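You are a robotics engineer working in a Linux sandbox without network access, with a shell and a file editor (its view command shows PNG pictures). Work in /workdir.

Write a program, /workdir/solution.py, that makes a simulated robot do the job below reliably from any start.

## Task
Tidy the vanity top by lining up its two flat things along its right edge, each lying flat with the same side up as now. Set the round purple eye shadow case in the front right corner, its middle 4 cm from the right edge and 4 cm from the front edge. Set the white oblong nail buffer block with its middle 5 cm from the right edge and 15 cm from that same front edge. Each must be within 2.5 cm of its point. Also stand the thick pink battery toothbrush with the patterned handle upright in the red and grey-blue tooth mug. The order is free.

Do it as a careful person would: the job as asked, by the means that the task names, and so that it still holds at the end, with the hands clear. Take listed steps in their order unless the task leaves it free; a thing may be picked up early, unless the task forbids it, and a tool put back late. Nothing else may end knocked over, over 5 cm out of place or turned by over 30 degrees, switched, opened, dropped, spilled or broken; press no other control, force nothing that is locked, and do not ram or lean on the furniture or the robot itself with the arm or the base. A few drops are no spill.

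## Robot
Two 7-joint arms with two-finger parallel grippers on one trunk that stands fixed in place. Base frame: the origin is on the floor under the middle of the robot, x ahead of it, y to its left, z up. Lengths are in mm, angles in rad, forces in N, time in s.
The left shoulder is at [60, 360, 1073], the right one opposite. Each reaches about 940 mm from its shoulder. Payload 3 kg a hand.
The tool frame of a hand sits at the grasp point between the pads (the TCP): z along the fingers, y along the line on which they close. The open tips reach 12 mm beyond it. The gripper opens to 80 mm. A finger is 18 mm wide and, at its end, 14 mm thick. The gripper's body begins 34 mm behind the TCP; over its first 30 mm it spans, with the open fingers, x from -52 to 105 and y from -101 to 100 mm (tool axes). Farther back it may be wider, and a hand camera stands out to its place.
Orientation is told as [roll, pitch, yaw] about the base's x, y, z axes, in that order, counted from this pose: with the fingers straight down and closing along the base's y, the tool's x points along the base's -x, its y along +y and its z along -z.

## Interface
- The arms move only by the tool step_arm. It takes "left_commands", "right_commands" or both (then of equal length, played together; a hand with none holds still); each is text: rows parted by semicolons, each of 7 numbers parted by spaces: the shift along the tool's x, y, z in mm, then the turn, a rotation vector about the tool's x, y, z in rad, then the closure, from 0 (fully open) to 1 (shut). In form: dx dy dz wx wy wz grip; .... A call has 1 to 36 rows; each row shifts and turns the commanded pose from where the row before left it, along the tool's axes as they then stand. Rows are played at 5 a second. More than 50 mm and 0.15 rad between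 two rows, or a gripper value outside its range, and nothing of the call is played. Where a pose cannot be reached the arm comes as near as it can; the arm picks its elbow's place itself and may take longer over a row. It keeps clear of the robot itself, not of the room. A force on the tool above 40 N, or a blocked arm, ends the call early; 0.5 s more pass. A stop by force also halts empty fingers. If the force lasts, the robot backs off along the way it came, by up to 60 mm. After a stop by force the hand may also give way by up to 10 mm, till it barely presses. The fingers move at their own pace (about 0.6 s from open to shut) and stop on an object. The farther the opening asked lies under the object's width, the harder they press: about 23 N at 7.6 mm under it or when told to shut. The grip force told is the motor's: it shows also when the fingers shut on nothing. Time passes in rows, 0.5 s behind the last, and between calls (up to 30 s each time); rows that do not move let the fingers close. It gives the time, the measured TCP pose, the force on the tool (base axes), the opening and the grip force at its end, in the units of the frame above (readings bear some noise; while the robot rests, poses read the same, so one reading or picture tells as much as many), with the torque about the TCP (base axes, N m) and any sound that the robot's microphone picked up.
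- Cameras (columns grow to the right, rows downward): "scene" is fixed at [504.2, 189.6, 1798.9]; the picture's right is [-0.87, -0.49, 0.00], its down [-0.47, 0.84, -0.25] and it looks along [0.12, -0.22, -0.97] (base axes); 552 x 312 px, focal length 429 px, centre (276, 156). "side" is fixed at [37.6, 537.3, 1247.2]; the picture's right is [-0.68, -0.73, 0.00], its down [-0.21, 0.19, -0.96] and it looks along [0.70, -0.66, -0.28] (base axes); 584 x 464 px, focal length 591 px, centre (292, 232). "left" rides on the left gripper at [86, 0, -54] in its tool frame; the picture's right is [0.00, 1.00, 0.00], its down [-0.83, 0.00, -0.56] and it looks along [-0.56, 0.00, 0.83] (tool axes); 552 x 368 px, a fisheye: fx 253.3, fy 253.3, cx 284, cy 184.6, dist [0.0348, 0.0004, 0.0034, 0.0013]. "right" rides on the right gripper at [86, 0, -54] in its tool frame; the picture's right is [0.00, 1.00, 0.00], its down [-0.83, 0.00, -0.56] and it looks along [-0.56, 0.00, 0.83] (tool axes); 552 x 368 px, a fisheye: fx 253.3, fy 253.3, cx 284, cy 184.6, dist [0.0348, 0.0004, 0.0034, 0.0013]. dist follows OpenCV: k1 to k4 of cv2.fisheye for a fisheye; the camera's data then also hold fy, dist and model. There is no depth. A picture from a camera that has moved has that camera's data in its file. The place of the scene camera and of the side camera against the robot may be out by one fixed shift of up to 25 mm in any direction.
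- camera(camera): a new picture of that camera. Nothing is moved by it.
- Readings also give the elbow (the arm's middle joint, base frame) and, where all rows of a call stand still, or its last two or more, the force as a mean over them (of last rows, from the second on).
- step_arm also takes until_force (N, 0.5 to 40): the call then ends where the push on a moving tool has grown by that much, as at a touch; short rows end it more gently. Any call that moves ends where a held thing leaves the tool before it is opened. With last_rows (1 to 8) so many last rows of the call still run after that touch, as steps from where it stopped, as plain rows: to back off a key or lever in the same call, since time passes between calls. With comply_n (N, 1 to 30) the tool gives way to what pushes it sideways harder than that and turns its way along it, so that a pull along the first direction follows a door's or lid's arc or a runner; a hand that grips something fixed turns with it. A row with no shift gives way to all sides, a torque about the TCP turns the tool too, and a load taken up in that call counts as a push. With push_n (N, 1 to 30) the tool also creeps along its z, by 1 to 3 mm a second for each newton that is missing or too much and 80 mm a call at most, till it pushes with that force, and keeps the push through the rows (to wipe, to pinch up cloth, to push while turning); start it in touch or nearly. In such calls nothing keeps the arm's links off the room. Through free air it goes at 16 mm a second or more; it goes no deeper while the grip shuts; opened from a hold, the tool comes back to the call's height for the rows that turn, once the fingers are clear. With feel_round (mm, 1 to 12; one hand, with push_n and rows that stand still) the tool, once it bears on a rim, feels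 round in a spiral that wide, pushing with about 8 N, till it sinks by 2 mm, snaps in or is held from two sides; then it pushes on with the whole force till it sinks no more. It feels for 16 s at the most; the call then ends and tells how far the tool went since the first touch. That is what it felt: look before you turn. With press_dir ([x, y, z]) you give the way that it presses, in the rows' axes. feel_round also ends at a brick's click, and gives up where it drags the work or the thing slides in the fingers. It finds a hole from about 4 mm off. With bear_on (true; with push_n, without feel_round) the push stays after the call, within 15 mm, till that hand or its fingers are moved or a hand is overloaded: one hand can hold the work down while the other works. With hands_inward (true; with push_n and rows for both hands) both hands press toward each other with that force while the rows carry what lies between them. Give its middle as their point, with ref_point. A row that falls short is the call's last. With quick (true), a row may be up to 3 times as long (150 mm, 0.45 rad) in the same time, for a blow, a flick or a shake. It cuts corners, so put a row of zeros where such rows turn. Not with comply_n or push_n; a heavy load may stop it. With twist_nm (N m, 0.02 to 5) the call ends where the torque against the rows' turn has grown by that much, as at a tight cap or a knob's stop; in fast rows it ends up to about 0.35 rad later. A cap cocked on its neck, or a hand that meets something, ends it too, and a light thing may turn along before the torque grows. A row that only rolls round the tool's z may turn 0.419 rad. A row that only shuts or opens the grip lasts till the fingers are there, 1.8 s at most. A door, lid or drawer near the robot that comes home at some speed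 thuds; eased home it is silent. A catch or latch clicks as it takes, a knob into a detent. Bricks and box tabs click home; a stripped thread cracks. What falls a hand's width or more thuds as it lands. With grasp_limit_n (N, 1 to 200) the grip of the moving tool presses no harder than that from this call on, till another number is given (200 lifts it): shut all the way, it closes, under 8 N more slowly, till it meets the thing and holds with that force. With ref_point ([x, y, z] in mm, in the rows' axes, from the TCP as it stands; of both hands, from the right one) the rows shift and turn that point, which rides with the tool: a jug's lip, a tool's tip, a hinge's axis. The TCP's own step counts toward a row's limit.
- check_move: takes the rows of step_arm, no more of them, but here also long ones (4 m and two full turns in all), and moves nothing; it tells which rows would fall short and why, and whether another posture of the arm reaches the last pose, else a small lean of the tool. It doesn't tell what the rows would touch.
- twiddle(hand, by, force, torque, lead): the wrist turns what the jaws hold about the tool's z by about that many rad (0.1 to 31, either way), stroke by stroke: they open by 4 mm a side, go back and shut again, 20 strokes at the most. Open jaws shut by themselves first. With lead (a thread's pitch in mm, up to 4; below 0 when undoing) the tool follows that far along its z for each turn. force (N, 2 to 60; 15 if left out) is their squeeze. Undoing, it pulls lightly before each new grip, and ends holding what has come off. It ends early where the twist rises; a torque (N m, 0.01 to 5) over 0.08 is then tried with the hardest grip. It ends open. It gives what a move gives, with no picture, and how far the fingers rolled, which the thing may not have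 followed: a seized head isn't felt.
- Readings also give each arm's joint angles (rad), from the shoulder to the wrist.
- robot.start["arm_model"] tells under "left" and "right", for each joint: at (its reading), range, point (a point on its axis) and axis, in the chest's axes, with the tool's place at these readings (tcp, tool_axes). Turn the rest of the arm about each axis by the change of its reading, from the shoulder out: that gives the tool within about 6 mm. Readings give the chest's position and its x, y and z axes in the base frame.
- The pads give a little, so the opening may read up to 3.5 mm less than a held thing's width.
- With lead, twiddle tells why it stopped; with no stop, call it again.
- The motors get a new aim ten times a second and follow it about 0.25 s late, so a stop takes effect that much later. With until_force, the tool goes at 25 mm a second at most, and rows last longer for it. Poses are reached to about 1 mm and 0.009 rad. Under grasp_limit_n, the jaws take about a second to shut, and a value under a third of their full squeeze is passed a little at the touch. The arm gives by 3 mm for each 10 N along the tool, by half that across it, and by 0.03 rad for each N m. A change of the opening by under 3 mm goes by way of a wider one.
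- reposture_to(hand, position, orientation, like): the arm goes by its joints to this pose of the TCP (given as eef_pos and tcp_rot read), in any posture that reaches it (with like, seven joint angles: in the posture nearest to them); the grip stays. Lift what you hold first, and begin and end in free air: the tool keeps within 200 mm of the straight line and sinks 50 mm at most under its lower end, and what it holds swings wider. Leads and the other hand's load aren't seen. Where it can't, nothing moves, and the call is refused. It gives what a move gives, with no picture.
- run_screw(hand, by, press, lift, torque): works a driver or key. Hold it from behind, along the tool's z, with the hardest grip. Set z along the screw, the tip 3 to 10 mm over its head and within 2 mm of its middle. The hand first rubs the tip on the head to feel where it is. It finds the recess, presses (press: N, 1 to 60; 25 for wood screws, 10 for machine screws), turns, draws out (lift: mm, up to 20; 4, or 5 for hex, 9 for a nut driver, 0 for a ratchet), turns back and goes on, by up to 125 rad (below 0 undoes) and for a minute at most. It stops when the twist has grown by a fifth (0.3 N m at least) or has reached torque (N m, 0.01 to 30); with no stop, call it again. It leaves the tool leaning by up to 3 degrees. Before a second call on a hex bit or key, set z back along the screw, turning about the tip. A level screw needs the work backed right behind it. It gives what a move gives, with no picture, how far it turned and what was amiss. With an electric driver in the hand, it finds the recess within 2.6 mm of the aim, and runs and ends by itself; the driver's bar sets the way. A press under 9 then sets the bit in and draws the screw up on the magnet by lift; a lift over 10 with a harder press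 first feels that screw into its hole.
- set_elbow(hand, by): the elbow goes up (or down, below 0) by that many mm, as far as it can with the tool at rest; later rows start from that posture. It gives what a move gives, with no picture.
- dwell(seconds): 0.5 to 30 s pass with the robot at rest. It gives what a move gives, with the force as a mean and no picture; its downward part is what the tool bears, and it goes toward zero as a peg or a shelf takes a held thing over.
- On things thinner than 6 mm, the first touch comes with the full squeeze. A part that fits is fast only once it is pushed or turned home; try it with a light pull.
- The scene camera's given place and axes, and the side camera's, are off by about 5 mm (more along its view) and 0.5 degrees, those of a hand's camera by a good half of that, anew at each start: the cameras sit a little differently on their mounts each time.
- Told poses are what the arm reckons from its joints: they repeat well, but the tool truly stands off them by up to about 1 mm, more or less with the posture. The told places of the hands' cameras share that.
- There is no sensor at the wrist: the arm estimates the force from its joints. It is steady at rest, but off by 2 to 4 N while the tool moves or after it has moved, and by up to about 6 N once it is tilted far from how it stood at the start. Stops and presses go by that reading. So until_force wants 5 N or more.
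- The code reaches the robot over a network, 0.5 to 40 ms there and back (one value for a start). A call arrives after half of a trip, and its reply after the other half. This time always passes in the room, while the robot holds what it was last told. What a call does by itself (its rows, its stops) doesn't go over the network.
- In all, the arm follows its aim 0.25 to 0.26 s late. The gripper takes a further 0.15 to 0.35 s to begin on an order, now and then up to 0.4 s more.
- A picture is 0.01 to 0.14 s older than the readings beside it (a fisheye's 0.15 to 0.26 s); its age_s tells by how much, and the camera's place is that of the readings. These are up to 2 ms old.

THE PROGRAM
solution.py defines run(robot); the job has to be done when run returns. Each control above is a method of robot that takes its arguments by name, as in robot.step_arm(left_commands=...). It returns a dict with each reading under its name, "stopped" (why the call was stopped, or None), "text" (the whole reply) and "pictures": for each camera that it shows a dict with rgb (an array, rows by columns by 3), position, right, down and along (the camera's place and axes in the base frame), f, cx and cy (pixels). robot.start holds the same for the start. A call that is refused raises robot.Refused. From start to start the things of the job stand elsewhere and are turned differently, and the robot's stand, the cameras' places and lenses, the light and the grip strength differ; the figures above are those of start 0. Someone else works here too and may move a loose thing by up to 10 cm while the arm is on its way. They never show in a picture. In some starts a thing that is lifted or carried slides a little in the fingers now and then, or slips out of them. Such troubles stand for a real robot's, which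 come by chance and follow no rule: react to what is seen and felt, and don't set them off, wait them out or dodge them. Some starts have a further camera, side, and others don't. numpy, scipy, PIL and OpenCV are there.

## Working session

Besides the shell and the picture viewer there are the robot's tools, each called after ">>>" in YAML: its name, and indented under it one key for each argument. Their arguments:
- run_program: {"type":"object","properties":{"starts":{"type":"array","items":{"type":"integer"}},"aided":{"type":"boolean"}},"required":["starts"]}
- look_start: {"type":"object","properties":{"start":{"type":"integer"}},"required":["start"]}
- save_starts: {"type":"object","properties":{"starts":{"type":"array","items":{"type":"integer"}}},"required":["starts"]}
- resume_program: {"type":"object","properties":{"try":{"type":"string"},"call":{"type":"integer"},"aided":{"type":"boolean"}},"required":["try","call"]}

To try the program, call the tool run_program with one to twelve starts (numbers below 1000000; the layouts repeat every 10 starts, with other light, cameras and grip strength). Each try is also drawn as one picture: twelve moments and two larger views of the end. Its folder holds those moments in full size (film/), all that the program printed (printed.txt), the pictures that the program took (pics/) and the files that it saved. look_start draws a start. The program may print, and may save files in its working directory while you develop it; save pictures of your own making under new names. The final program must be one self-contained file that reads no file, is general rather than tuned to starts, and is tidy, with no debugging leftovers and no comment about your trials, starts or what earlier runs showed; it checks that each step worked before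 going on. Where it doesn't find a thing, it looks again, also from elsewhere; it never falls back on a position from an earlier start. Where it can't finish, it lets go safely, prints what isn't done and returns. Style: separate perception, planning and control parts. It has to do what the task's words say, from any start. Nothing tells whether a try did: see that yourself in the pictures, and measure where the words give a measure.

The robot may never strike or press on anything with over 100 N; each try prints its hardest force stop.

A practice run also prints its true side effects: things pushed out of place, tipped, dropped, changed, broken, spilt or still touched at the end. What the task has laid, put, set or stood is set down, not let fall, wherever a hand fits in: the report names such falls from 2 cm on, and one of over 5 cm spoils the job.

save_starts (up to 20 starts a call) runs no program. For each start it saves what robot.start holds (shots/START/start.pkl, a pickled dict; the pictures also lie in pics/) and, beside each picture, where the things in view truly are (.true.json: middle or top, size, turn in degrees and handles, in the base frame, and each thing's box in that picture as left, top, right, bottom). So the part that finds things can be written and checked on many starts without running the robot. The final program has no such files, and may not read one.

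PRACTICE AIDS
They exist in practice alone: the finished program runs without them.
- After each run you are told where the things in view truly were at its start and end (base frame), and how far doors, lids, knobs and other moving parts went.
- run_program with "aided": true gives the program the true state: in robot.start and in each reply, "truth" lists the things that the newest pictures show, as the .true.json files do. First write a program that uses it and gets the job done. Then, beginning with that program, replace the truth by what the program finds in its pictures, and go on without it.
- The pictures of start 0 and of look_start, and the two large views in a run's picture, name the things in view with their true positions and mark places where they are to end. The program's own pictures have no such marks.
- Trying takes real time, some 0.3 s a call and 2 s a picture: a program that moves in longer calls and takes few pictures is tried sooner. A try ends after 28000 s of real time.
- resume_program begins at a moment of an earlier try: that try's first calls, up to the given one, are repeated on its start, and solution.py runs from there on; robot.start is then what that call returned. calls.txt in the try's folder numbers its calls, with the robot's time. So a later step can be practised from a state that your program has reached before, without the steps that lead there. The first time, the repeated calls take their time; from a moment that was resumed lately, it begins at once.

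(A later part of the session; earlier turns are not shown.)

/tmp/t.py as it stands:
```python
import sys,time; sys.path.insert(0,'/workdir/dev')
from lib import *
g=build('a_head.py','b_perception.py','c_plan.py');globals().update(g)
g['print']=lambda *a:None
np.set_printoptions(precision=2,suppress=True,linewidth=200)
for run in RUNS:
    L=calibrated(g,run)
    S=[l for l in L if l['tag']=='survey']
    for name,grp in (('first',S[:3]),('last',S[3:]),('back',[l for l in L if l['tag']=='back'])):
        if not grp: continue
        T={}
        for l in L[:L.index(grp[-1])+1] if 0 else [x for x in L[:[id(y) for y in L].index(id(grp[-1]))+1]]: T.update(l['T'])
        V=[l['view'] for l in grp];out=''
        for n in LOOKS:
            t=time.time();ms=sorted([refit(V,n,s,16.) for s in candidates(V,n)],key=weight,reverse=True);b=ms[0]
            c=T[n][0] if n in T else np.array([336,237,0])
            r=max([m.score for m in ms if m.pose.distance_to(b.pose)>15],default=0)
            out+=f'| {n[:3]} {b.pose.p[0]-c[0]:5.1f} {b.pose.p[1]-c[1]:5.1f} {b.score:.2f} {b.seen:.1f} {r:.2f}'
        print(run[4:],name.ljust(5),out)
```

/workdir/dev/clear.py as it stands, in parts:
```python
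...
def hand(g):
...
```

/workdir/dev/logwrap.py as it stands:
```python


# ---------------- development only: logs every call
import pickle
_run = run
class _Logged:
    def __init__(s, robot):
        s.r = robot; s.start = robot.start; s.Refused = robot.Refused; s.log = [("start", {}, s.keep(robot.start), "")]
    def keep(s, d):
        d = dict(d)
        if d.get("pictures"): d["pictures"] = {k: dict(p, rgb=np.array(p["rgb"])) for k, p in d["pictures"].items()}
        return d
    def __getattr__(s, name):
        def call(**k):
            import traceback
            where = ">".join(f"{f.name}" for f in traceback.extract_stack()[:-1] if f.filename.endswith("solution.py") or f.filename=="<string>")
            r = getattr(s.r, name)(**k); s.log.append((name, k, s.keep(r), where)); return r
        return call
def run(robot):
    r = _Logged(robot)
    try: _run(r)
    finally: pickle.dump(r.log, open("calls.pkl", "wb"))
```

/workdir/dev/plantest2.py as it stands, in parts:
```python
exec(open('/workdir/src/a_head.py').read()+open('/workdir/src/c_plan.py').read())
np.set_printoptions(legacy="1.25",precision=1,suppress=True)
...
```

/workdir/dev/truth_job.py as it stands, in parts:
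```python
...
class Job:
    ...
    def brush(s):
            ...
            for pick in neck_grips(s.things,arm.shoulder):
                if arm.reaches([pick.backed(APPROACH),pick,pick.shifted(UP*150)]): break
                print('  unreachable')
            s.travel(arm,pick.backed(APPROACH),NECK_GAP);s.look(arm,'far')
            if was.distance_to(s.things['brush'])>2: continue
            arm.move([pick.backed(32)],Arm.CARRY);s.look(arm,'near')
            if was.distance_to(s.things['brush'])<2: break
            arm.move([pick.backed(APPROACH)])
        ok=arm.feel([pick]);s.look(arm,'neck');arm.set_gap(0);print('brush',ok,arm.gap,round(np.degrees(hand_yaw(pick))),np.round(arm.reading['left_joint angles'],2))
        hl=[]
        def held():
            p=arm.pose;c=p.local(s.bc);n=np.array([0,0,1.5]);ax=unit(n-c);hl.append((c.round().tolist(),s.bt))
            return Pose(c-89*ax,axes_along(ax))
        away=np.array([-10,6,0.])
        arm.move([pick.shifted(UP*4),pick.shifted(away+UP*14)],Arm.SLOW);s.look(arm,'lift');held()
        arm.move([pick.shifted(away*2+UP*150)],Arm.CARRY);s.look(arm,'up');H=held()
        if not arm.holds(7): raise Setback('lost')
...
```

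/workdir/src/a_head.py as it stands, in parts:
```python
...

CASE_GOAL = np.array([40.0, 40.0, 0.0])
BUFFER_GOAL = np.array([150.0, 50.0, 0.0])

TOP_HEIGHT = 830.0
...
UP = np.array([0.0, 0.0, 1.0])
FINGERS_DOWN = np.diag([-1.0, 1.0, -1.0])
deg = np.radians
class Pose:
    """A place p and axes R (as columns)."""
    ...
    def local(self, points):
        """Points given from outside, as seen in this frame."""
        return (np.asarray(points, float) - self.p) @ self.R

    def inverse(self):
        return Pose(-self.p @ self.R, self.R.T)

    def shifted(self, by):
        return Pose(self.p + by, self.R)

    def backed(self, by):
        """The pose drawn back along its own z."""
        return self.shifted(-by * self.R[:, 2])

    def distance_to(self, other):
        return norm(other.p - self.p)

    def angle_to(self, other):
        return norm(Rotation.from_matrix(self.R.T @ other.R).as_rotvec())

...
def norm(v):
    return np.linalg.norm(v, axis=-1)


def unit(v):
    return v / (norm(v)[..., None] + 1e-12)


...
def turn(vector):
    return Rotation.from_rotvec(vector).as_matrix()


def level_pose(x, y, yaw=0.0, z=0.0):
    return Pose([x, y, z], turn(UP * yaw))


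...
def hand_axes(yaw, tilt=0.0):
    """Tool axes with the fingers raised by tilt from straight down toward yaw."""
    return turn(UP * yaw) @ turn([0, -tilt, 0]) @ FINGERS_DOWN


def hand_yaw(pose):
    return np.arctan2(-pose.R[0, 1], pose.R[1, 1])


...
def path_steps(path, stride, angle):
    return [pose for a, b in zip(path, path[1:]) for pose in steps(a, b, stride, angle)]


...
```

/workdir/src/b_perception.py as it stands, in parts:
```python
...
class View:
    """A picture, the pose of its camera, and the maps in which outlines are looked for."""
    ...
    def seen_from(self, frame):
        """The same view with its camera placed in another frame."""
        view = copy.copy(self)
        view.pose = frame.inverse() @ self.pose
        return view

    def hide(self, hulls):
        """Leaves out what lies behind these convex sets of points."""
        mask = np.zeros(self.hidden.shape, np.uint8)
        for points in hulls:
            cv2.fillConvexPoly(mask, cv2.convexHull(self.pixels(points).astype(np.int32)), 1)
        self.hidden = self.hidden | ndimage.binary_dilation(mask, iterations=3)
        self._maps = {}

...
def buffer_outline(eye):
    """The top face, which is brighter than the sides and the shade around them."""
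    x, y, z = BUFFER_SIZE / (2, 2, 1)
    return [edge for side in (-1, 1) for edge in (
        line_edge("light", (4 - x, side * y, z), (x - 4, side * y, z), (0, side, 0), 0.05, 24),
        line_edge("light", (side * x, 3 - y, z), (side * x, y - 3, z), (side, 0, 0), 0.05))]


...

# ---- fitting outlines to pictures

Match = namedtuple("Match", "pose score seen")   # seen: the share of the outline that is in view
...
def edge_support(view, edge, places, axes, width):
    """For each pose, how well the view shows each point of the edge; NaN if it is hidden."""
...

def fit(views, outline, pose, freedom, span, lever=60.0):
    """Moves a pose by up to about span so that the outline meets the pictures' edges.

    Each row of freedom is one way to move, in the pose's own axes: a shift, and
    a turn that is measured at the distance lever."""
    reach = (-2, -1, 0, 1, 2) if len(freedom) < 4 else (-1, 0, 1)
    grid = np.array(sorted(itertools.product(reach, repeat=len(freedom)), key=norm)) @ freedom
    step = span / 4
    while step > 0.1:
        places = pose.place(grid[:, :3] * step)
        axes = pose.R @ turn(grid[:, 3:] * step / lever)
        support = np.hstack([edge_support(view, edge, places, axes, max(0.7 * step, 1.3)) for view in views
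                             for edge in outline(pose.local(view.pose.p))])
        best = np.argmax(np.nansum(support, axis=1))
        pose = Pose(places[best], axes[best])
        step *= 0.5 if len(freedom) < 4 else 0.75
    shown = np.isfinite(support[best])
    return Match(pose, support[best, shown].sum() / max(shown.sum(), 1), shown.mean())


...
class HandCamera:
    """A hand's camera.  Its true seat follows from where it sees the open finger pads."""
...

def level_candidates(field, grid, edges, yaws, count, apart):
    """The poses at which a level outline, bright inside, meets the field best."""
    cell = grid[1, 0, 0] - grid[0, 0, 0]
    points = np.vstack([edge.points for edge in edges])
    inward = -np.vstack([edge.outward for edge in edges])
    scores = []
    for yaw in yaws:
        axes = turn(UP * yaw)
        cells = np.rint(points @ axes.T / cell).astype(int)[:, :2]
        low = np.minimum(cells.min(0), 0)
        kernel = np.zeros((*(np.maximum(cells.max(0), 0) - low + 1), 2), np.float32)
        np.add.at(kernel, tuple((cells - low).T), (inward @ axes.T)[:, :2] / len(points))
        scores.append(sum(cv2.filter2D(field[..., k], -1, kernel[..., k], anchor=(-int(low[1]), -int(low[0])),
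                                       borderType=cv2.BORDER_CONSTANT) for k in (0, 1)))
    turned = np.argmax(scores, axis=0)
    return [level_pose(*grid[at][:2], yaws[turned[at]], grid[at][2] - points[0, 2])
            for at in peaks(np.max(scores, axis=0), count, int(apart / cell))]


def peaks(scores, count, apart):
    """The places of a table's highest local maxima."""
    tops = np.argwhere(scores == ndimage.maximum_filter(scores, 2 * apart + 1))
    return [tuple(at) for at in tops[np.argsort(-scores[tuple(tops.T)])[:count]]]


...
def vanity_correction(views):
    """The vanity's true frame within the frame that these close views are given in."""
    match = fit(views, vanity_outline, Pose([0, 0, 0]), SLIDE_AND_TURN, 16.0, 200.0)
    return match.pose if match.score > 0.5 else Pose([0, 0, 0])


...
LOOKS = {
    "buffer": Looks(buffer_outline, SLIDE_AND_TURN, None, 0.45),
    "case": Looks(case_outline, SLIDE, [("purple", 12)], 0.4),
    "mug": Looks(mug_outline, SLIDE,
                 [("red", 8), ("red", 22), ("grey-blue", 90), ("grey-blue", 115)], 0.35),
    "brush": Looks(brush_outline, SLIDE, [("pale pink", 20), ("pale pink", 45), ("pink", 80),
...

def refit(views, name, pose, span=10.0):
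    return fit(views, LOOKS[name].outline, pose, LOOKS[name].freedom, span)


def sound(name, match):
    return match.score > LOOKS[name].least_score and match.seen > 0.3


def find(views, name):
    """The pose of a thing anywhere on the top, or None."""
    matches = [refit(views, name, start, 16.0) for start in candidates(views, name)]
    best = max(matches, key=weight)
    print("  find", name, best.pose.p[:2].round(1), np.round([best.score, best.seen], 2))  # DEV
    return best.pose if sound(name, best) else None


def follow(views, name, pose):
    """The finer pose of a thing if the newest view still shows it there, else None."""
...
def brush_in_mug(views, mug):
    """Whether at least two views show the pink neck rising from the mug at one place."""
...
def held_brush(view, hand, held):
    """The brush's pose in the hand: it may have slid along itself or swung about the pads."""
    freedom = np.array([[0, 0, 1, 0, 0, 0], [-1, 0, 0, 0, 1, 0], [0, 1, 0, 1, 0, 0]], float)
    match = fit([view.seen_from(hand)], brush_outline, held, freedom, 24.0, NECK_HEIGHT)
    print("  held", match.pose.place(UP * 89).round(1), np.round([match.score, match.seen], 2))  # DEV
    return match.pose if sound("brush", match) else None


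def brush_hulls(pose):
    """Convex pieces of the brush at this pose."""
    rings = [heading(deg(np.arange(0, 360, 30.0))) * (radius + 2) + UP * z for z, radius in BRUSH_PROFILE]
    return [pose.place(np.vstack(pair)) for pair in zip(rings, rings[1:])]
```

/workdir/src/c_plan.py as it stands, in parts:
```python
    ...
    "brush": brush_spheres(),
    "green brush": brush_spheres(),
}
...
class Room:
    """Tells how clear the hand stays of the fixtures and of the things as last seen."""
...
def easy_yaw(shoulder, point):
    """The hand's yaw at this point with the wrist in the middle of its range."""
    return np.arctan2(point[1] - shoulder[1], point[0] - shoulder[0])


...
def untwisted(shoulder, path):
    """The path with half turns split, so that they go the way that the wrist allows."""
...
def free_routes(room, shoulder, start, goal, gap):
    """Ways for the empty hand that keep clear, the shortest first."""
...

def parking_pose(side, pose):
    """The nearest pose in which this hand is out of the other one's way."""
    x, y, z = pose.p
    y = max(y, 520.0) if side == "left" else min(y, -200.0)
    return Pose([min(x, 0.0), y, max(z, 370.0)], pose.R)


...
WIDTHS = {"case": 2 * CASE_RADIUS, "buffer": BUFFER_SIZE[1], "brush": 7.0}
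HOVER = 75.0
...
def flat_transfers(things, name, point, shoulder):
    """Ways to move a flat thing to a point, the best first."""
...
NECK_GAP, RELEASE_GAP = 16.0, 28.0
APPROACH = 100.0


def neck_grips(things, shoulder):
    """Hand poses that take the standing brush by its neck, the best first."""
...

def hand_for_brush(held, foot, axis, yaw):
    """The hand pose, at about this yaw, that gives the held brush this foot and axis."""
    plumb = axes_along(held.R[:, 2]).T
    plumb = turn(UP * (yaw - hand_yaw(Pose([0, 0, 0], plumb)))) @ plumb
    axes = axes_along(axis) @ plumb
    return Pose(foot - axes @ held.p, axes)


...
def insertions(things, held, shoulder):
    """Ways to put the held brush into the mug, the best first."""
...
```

```bash
cd /workdir; cat > src/d_control.py <<'E'
# =============================================================================
# Control
# =============================================================================

class Setback(Exception):
    """A step did not work; the job looks again and takes it anew."""


class Arm:
    """One arm, moved through poses that are given in the frame self.frame."""

    MAX_ROWS, STILL_ROWS, MAX_GAP = 36, 2, 80.0
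    FAST, CARRY, SLOW = (40.0, 0.12), (16.0, 0.08), (4.0, 0.03)  # mm and rad a row

    def __init__(self, robot, side):
        self.robot, self.side = robot, side
        self.frame = Pose([0, 0, 0])
        self.reading = robot.start
        self.aim = self._measured()
        self.closure = 0.0
        self.camera = HandCamera(robot.start["pictures"][side], self.aim)
        chest = Pose(robot.start["chest position"], np.array(robot.start["chest axes"]).T)
        self._shoulder = chest.place(robot.start["arm_model"][side]["point"][0])

    def _measured(self):
        angles = self.reading[self.side + "_tcp_rot"]
        return Pose(self.reading[self.side + "_eef_pos"],
                    Rotation.from_euler("xyz", angles).as_matrix() @ FINGERS_DOWN)

    @property
    def pose(self):
        return self.frame.inverse() @ self._measured()

    @property
    def shoulder(self):
        return self.frame.local(self._shoulder)

    @property
    def gap(self):
        return self.reading[self.side + "_finger_gap"]

    def _commands(self, poses):
        rows = []
        for a, b in zip([self.aim] + poses, poses):
            spin = Rotation.from_matrix(a.R.T @ b.R).as_rotvec()
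            rows.append(" ".join(f"{v:.5f}" for v in (*a.local(b.p), *spin, self.closure)))
        return {self.side + "_commands": "; ".join(rows)}

    def _play(self, poses, **options):
        """Plays a row for each pose, then rests; tells whether the call ran to its end."""
        rows = self._commands(poses + poses[-1:] * self.STILL_ROWS)
        self.reading = self.robot.step_arm(**rows, **options)
        now = self._measured()
        on_aim = now.distance_to(poses[-1]) < 1.5 and now.angle_to(poses[-1]) < 0.015
        self.aim = poses[-1] if on_aim and not self.reading["stopped"] else now
        return not self.reading["stopped"]

    def reaches(self, path):
        """Whether the arm can follow these poses from where it is."""
        try:
            reply = self.robot.check_move(**self._commands([self.frame @ pose for pose in path]))
        except self.robot.Refused:
            return False
        return "every row is in reach" in reply["text"]

    def try_move(self, path, pace=FAST, slack=6.0, **options):
        """Follows the poses; tells whether the last one was reached."""
        poses = path_steps([self.aim] + [self.frame @ pose for pose in path], *pace)
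        rows = self.MAX_ROWS - self.STILL_ROWS
        for first in range(0, len(poses), rows):
            if not self._play(poses[first:first + rows], **options):
                return False
        return self.pose.distance_to(path[-1]) < slack and self.pose.angle_to(path[-1]) < slack / 80

    def move(self, path, pace=FAST, slack=6.0):
        if not self.try_move(path, pace, slack):
            raise Setback(f"the {self.side} hand stopped short ({self.reading['stopped']})")

    def feel(self, path):
        """Follows the poses slowly up to the first touch; tells whether there was none."""
        return self.try_move(path, self.SLOW, until_force=6)

    def set_gap(self, gap):
        closure = 1 - gap / self.MAX_GAP
        if closure != self.closure:
            self.closure = closure
            self._play([self.aim])

    def holds(self, width):
        """Whether the shut fingers stand as far apart as a thing of this width asks."""
        return self.closure == 1 and abs(self.gap - width) < 4.5

    def look(self):
        """A view from this hand's camera."""
        picture = self.robot.camera(camera=self.side)["pictures"][self.side]
        return self.camera.view(picture, self.pose, self.gap)


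E
cat > src/e_job.py <<'E'
# =============================================================================
# The job
# =============================================================================

ROUNDS = 7
TOLERANCE = 12.0
# Places from which the top is looked at: TCP, yaw and tilt.  The second set is for a second look.
SURVEYS = (
    (((0, 130, 290), 0, 0), ((40, 40, 170), 10, 0), ((60, 210, 170), -20, 0), ((130, 240, 240), -15, 25)),
    (((110, 90, 290), 0, -10), ((20, 150, 150), 25, 0), ((110, 290, 190), -50, 0), ((150, 330, 240), -35, 25)),
)
BRUSH_LOOKOUTS = (((130, 170, 230), 10, 25), ((170, 320, 200), -30, 35))


def lookout(point, yaw, tilt):
    return Pose(point, hand_axes(deg(yaw), deg(tilt)))


class Job:
    def __init__(self, robot):
        self.robot = robot
        self.arms = [Arm(robot, side) for side in ("left", "right")]
        self.things = {}          # poses of what lies or stands on the top, as last seen
        self.brush_done = False

    # ---- moving about

    def travel(self, arm, goal, gap):
        """Takes the empty hand to a pose by a free way, with this opening."""
        room = Room(self.things)
        for path in free_routes(room, arm.shoulder, arm.pose, goal, max(gap, arm.gap)):
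            if arm.reaches(path):
                arm.closure = 1 - gap / arm.MAX_GAP
                return arm.move(path, slack=15.0)
        raise Setback(f"the {arm.side} hand has no free way")

    def make_way_for(self, arm):
        for other in self.arms:
            spot = parking_place(other.side, other.pose.p)
            if other is not arm and norm(spot - other.pose.p) > 20.0:
                self.travel(other, Pose(spot, hand_axes(easy_yaw(other.shoulder, spot))), arm.MAX_GAP)

    def arms_for(self, *points):
        """The arms, the one with the shorter reach to these points first."""
        return sorted(self.arms, key=lambda arm: max(norm((arm.shoulder - p)[:2]) for p in points))

    # ---- looking

    def find_vanity(self):
        """Draws the hands back, finds the vanity and from then on works in its frame."""
        views = [arm.camera.view(self.robot.start["pictures"][arm.side], arm.pose, arm.gap)
                 for arm in self.arms]
        for yaw, tilt in ((0, 0), (30, 0), (-30, 0), (0, -15)):
            for arm in self.arms:
                x, y, z = arm.pose.p
                arm.try_move([lookout((min(x, 330.0), y, z), yaw, tilt)])
                views.append(arm.look())
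            scene = View(self.robot.camera(camera="scene")["pictures"]["scene"])
            frame = find_vanity(views, [scene])
            if frame:
                for arm in self.arms:
                    arm.frame = frame
                return True
        return False

    def views_from(self, arm, lookouts):
        views = []
        for place in lookouts:
            try:
                self.travel(arm, lookout(*place), arm.MAX_GAP)
                views.append(arm.look())
            except Setback as setback:
                print("Skipping a look:", setback)
        return views

    def survey(self):
        """Finds all things anew; where one is missing, looks once more from elsewhere."""
        arm = self.arms_for(np.array([150.0, 120.0, 0.0]))[0]
        self.make_way_for(arm)
        views = []
        for lookouts in SURVEYS:
            views += self.views_from(arm, lookouts)
            if len(views) < 2:
                continue
            correction = vanity_correction(views)
            views = [view.seen_from(correction) for view in views]
            for each in self.arms:
                each.frame = each.frame @ correction
            print("frame", arm.frame.p.round(1), np.degrees(arm.frame.yaw).round(2))  # DEV
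            self.take_stock(views)
            if self.things.keys() >= {"buffer", "case", "mug"} and ("brush" in self.things or self.brush_done):
                return

    def take_stock(self, views, names=tuple(LOOKS)):
        for name in names:
            self.things[name] = find(views, name)
        self.things = {name: pose for name, pose in self.things.items() if pose}
        self.brush_done = "mug" in self.things and brush_in_mug(views, self.things["mug"])
        if self.brush_done:
            self.things["brush"] = self.things["mug"]

    def still_there(self, name, views):
        """Whether the newest view shows the thing about where it was; notes its finer pose."""
        pose = follow(views, name, self.things[name])
        if pose:
            self.things[name] = pose
        return bool(pose)

    def in_place(self, name):
        return name in self.things and norm(self.things[name].p - GOALS[name]) < TOLERANCE

    def left_to_do(self):
        return [name for name in GOALS if not self.in_place(name)] + ["brush"] * (not self.brush_done)

    # ---- the flat things

    def transfer_for(self, arm, name, point):
        for plan in itertools.islice(flat_transfers(self.things, name, point, arm.shoulder), 6):
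            approach = untwisted(arm.shoulder, [arm.pose, plan.pick.backed(HOVER)])[1:]
            if arm.reaches([*approach, plan.pick, *plan.carry, plan.place]):
                return plan
        return None

    def move_flat(self, name, point):
        """Sets a flat thing down at a point; tells whether there was a way to."""
        for arm in self.arms_for(self.things[name].p, point):
            if next(flat_transfers(self.things, name, point, arm.shoulder), None):
                self.make_way_for(arm)
                plan = self.transfer_for(arm, name, point)
                if plan:
                    self.carry_flat(arm, name, point, plan)
                    return True
        return False

    def carry_flat(self, arm, name, point, plan):
        planned_at = self.things[name]
        self.travel(arm, plan.pick.backed(HOVER), plan.gap)
        if not self.still_there(name, [arm.look()]):
            raise Setback(f"the {name} is not where it was")
        pick = self.things[name] @ planned_at.inverse() @ plan.pick
        arm.move([pick.backed(24)], arm.CARRY)
        arm.feel([pick])
        try:
            if arm.pose.p[2] > pick.p[2] + 2.5:
                raise Setback(f"a finger met something beside the {name}")
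            arm.set_gap(0)
            if not (arm.holds(WIDTHS[name]) and arm.try_move(plan.carry, arm.CARRY)
                    and arm.holds(WIDTHS[name])):
                raise Setback(f"the {name} was not carried to its place")
        finally:
            self.set_down(arm, name, pick.p[2])
        self.things[name] = plan.place @ plan.pick.inverse() @ planned_at
        if not self.still_there(name, [arm.look()]):
            raise Setback(f"the {name} does not lie where it was set down")

    @staticmethod
    def set_down(arm, name, grip_height):
        """Lowers whatever the hand holds till it lies, lets go and rises."""
        if arm.closure == 1:
            if arm.gap > 3.0:
                arm.feel([arm.pose.shifted(UP * (grip_height - 1.0 - arm.pose.p[2]))])
            arm.set_gap(min(max(arm.gap, WIDTHS[name]) + 14, arm.MAX_GAP))
        arm.move([arm.pose.backed(HOVER)], arm.CARRY, slack=15.0)

    def line_up_flats(self):
        """Brings both to their places; a thing that blocks the other is moved aside first."""
        for _ in range(len(GOALS) + 1):
            waiting = [name for name in GOALS if name in self.things and not self.in_place(name)]
            moves = [(name, GOALS[name]) for name in waiting]
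            if len(waiting) > 1:
                moves += itertools.product(waiting, SPARE_PLACES)
            if not any(self.move_flat(name, point) for name, point in moves):
                return

    # ---- the toothbrush

    def stand_brush_in_mug(self):
        arm = self.arms[0]    # the toothbrush holder leaves room only for a hand from the left
        self.make_way_for(arm)
        views = self.views_from(arm, BRUSH_LOOKOUTS)
        if len(views) < 2:
            raise Setback("the brush and the mug could not be looked at")
        self.take_stock(views, ("mug", "brush", "green brush"))
        if self.brush_done:
            return
        if not self.things.keys() >= {"mug", "brush"}:
            raise Setback("the brush or the mug is not where it was")
        pick = self.grip_neck(arm, views)
        try:
            self.carry_brush(arm, pick, views)
        except Setback:
            self.put_back(arm, pick)
            raise
        self.release_brush(arm)

    def neck_grip_for(self, arm):
        for pick in neck_grips(self.things, arm.shoulder)[:12]:
            if arm.reaches([pick.backed(APPROACH), pick, pick.shifted(UP * LIFT)]):
                return pick
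        raise Setback("there is no free grip on the brush")

    def grip_neck(self, arm, views):
        """Closes in on the brush's neck, looking twice on the way, and grips it."""
        pick = self.neck_grip_for(arm)
        grip = self.things["brush"].inverse() @ pick
        self.travel(arm, pick.backed(APPROACH), NECK_GAP)
        for distance in (APPROACH, 32.0):
            if distance < APPROACH:
                arm.move([pick.backed(distance)], arm.CARRY)
            views.append(arm.look())
            if not (self.still_there("brush", views) and self.still_there("mug", views)):
                self.back_off(arm)
                raise Setback("the brush or the mug is not where it was")
            pick = self.things["brush"] @ grip
        if arm.feel([pick.backed(24), pick]):
            arm.set_gap(0)
            if arm.holds(WIDTHS["brush"]):
                return pick
        self.release_brush(arm)
        raise Setback("the brush's neck was missed")

    def check_load(self, arm, held):
        """A view past the held brush, and the brush's pose in the hand."""
        view = arm.look()
        held = arm.holds(WIDTHS["brush"]) and held_brush(view, arm.pose, held)
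        if not held:
            raise Setback("the brush is no longer in the hand")
        view.hide(brush_hulls(arm.pose @ held))
        return view, held

    def insertion_for(self, arm, held):
        for path in insertions(self.things, held, arm.shoulder)[:12]:
            if arm.reaches(path):
                return path
        raise Setback("there is no free way into the mug")

    def carry_brush(self, arm, pick, views):
        """Lifts the brush, and sets it on the floor of the mug."""
        held = pick.inverse() @ level_pose(*self.things["brush"].p[:2], hand_yaw(pick))
        away = lift_off_direction(self.things)
        arm.move([pick.shifted(UP * 4), pick.shifted(12 * away + UP * 14)], arm.SLOW)
        view, held = self.check_load(arm, held)
        arm.move([pick.shifted(24 * away + UP * LIFT)], arm.CARRY)
        arm.move([mug_lookout(self.things["mug"], pick)], arm.CARRY)
        view, held = self.check_load(arm, held)
        if not self.still_there("mug", views + [view]):
            raise Setback("the mug is not where it was")
        path = self.insertion_for(arm, held)
        arm.move(path[:1], arm.CARRY)
        view, held = self.check_load(arm, held)
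        if not arm.feel(path[1:3]):
            raise Setback("the brush met something on its way into the mug")
        view = arm.look()
        self.still_there("mug", views + [view])
        arm.feel([path[3], path[3].shifted(-2 * UP)])
        print("down", (arm.pose.p - path[3].p).round(1), np.round(arm.reading["left_joint angles"], 2))  # DEV
        view = arm.look()
        self.still_there("mug", views + [view])

    def put_back(self, arm, pick):
        """Stands the brush where it was taken from, if it is still held."""
        if arm.holds(WIDTHS["brush"]):
            height = pick.p[2] + LIFT
            above = [pose.shifted(UP * (height - pose.p[2])) for pose in (arm.pose, pick)]
            if arm.pose.distance_to(pick) > 30.0:
                arm.try_move([*above, pick.shifted(UP * 30)], arm.CARRY)
            arm.feel([pick.shifted(UP * 10), pick.shifted(-UP)])
        self.release_brush(arm)

    def release_brush(self, arm):
        arm.set_gap(RELEASE_GAP if arm.closure == 1 else arm.gap)
        self.back_off(arm)

    @staticmethod
    def back_off(arm):
        arm.move([arm.pose.backed(30), arm.pose.backed(APPROACH)], arm.SLOW, slack=20.0)

    # ---- all of it

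    def work(self):
        """Works in rounds; each begins with a look at the whole top."""
        for _ in range(ROUNDS):
            try:
                self.survey()
                if not self.left_to_do():
                    return
                self.line_up_flats()
                if not self.brush_done and self.things.keys() >= {"mug", "brush"}:
                    self.stand_brush_in_mug()
            except Setback as setback:
                print("Looking again:", setback)
        self.survey()


def run(robot):
    job = Job(robot)
    if not job.find_vanity():
        print("Not done: the vanity was not found.")
        return
    try:
        job.work()
    except Setback as setback:
        print("Giving up:", setback)
    missing = job.left_to_do()
    print("Not done: " + ", ".join(missing) if missing else "Done.")
E
python - <<'E'
a=open('/workdir/src/a_head.py').read()
a=a.replace("""CASE_GOAL = np.array([40.0, 40.0, 0.0])
BUFFER_GOAL = np.array([150.0, 50.0, 0.0])
""","""GOALS = {"buffer": np.array([150.0, 50.0, 0.0]), "case": np.array([40.0, 40.0, 0.0])}
SPARE_PLACES = np.array([[110.0, 150.0, 0.0], [50.0, 170.0, 0.0], [170.0, 170.0, 0.0]])
""")
open('/workdir/src/a_head.py','w').write(a)
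c=open('/workdir/src/c_plan.py').read()
c=c.replace('''def parking_pose(side, pose):
    """The nearest pose in which this hand is out of the other one's way."""
    x, y, z = pose.p
    y = max(y, 520.0) if side == "left" else min(y, -200.0)
    return Pose([min(x, 0.0), y, max(z, 370.0)], pose.R)''','''def parking_place(side, point):
    """The nearest place at which this hand is out of the other one's way."""
    x, y, z = point
    y = max(y, 520.0) if side == "left" else min(y, -200.0)
    return np.array([min(x, 0.0), y, max(z, 370.0)])''')
c=c.replace("APPROACH = 100.0\n","APPROACH, LIFT = 100.0, 150.0\n")
c=c.replace('''def hand_for_brush(''','''def lift_off_direction(things):
    """The level direction that leads the brush away from the mirror and its neighbours."""
    foot = things["brush"].p
    pushes = [(foot - things[name].p) * 20 / norm(foot - things[name].p) ** 2
              for name in ("mug", "green brush") if name in things]
    return unit(sum(pushes, np.array([-1.0, 0.0, 0.0])))


def mug_lookout(mug, pick):
    """A pose at carrying height from which the mug is seen past the held brush."""
    return Pose(mug.p + (-115, 70, pick.p[2] + LIFT), turn(UP * (deg(-12) - hand_yaw(pick))) @ pick.R)


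def hand_for_brush(''')
open('/workdir/src/c_plan.py','w').write(c)

s=open('/workdir/src/b_perception.py').read()
s=s.replace('''    shown = np.isfinite(support[best])
    return Match(pose, support[best, shown].sum() / max(shown.sum(), 1), shown.mean())''','''    return Match(pose, shown_mean(support[best]), np.isfinite(support[best]).mean())''')
s=s.replace('''def fit(views''','''def shown_mean(values):
    return np.nansum(values) / max(np.isfinite(values).sum(), 1)


def all_round(side_scores):
    """A joint score that is high only if every side of an outline is there."""
    return np.prod(np.maximum(side_scores, 0) + 0.03, axis=0) ** (1 / len(side_scores))


def fit(views''')
s=s.replace('''def refit(views, name, pose, span=10.0):
    return fit(views, LOOKS[name].outline, pose, LOOKS[name].freedom, span)
''','''def refit(views, name, pose, span=10.0):
    match = fit(views, LOOKS[name].outline, pose, LOOKS[name].freedom, span)
    if name != "buffer":
        return match
    # Corners of the top and of shadows have two or three of the buffer's sides.
    sides = [shown_mean(np.hstack([edge_support(view, edge, match.pose.p[None], match.pose.R[None], 1.3)
                                   for view in views])) for edge in buffer_outline(None)]
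    return match._replace(score=all_round(sides))
''')
old=s[s.index("def level_candidates("):s.index("def peaks(")]
new='''def edge_response(field, cell, edge, yaw):
    """How well the field shows a level edge, bright inside, for each place of its origin."""
    axes = turn(UP * yaw)
    cells = np.rint(edge.points @ axes.T / cell).astype(int)[:, :2]
    low, high = np.minimum(cells.min(0), 0), np.maximum(cells.max(0), 0)
    kernel = np.zeros((*(high - low + 1), 2), np.float32)
    np.add.at(kernel, tuple((cells - low).T), -(edge.outward @ axes.T)[:, :2] / len(cells))
    return sum(cv2.filter2D(field[..., k], -1, kernel[..., k], anchor=(-int(low[1]), -int(low[0])),
                            borderType=cv2.BORDER_CONSTANT) for k in (0, 1))


def level_candidates(field, grid, edges, yaws, count, apart):
    """The poses at which a level outline meets the field best."""
    cell = grid[1, 0, 0] - grid[0, 0, 0]
    scores = [all_round([edge_response(field, cell, edge, yaw) for edge in edges]) for yaw in yaws]
    turned = np.argmax(scores, axis=0)
    return [level_pose(*grid[at][:2], yaws[turned[at]], grid[at][2] - edges[0].points[0, 2])
            for at in peaks(np.max(scores, axis=0), count, int(apart / cell))]


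'''
s=s.replace(old,new)
open('/workdir/src/b_perception.py','w').write(s)
E
cat > dev/build.sh <<'E'
cd /workdir
if [ "$1" = final ]; then cat src/a_head.py src/b_perception.py src/c_plan.py src/d_control.py src/e_job.py | grep -v '# DEV$' > solution.py
else cat src/a_head.py src/b_perception.py src/c_plan.py src/d_control.py src/e_job.py dev/logwrap.py > solution.py; fi
python -c "import solution"
E
tail -3 src/b_perception.py | cat -A | tail -3; printf '\n\n' >> src/b_perception.py; sed -i 's/^def run(robot):\n    r = _Logged/XX/' dev/logwrap.py; sed -i 's/    r = _Logged(robot)/    np.set_printoptions(legacy="1.25",precision=2,suppress=True); r = _Logged(robot)/' dev/logwrap.py; bash dev/build.sh; python /tmp/t.py | cut -c1-50
```

```text
    """Convex pieces of the brush at this pose."""$
    rings = [heading(deg(np.arange(0, 360, 30.0))) * (radius + 2) + UP * z for z, radius in BRUSH_PROFILE]$
    return [pose.place(np.vstack(pair)) for pair in zip(rings, rings[1:])]$
start0 first | buf  -0.2   1.4 0.92 1.0 0.65| cas 
start0 back  | buf -31.5 -43.5 0.83 0.8 0.74| cas 
start1 first | buf  -3.0   2.6 0.64 1.0 0.48| cas 
start1 last  | buf  -2.4   0.7 0.85 0.9 0.58| cas 
start1 back  | buf -30.3 -42.2 0.82 0.8 0.76| cas 
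start2 first | buf  -0.2  -2.7 0.83 1.0 0.50| cas 
start2 last  | buf 141.1  68.4 0.55 1.0 0.52| cas 
start2 back  | buf -29.4 -42.9 0.84 0.8 0.59| cas 
start3 first | buf  -2.6   2.8 0.52 1.0 0.50| cas 
start3 last  | buf  -4.8   1.0 0.68 0.9 0.62| cas 
start3 back  | buf -35.7 -43.7 0.82 0.8 0.70| cas 
start4 first | buf  -3.4   1.0 0.84 1.0 0.52| cas 
start4 last  | buf  -3.1   2.1 0.63 1.0 0.54| cas 
start4 back  | buf -33.9 -49.3 0.78 0.8 0.69| cas 
start5 first | buf   0.1   2.4 0.94 1.0 0.57| cas 
start5 back  | buf -28.9 -42.2 0.80 0.8 0.58| cas 
start6 first | buf 252.2 117.0 0.57 0.9 0.44| cas 
start6 last  | buf  -1.4  -1.8 0.66 0.9 0.64| cas 
start6 back  | buf   0.7  -1.5 0.76 0.9 0.81| cas 
start7 first | buf  -2.0   0.3 0.77 1.0 0.59| cas 
start7 back  | buf 152.7  38.3 0.73 1.0 0.68| cas 
start8 first | buf  -1.4  -0.1 0.75 1.0 0.49| cas 
start8 last  | buf  -2.2   0.5 0.60 1.0 0.58| cas 
start8 back  | buf -32.0 -58.4 0.82 0.8 0.70| cas 
start9 first | buf 265.1  32.6 0.57 1.0 0.55| cas 
start9 last  | buf  -3.8   2.6 0.75 0.9 0.62| cas 
start9 back  | buf -30.4 -47.9 0.81 0.8 0.72| cas 
```

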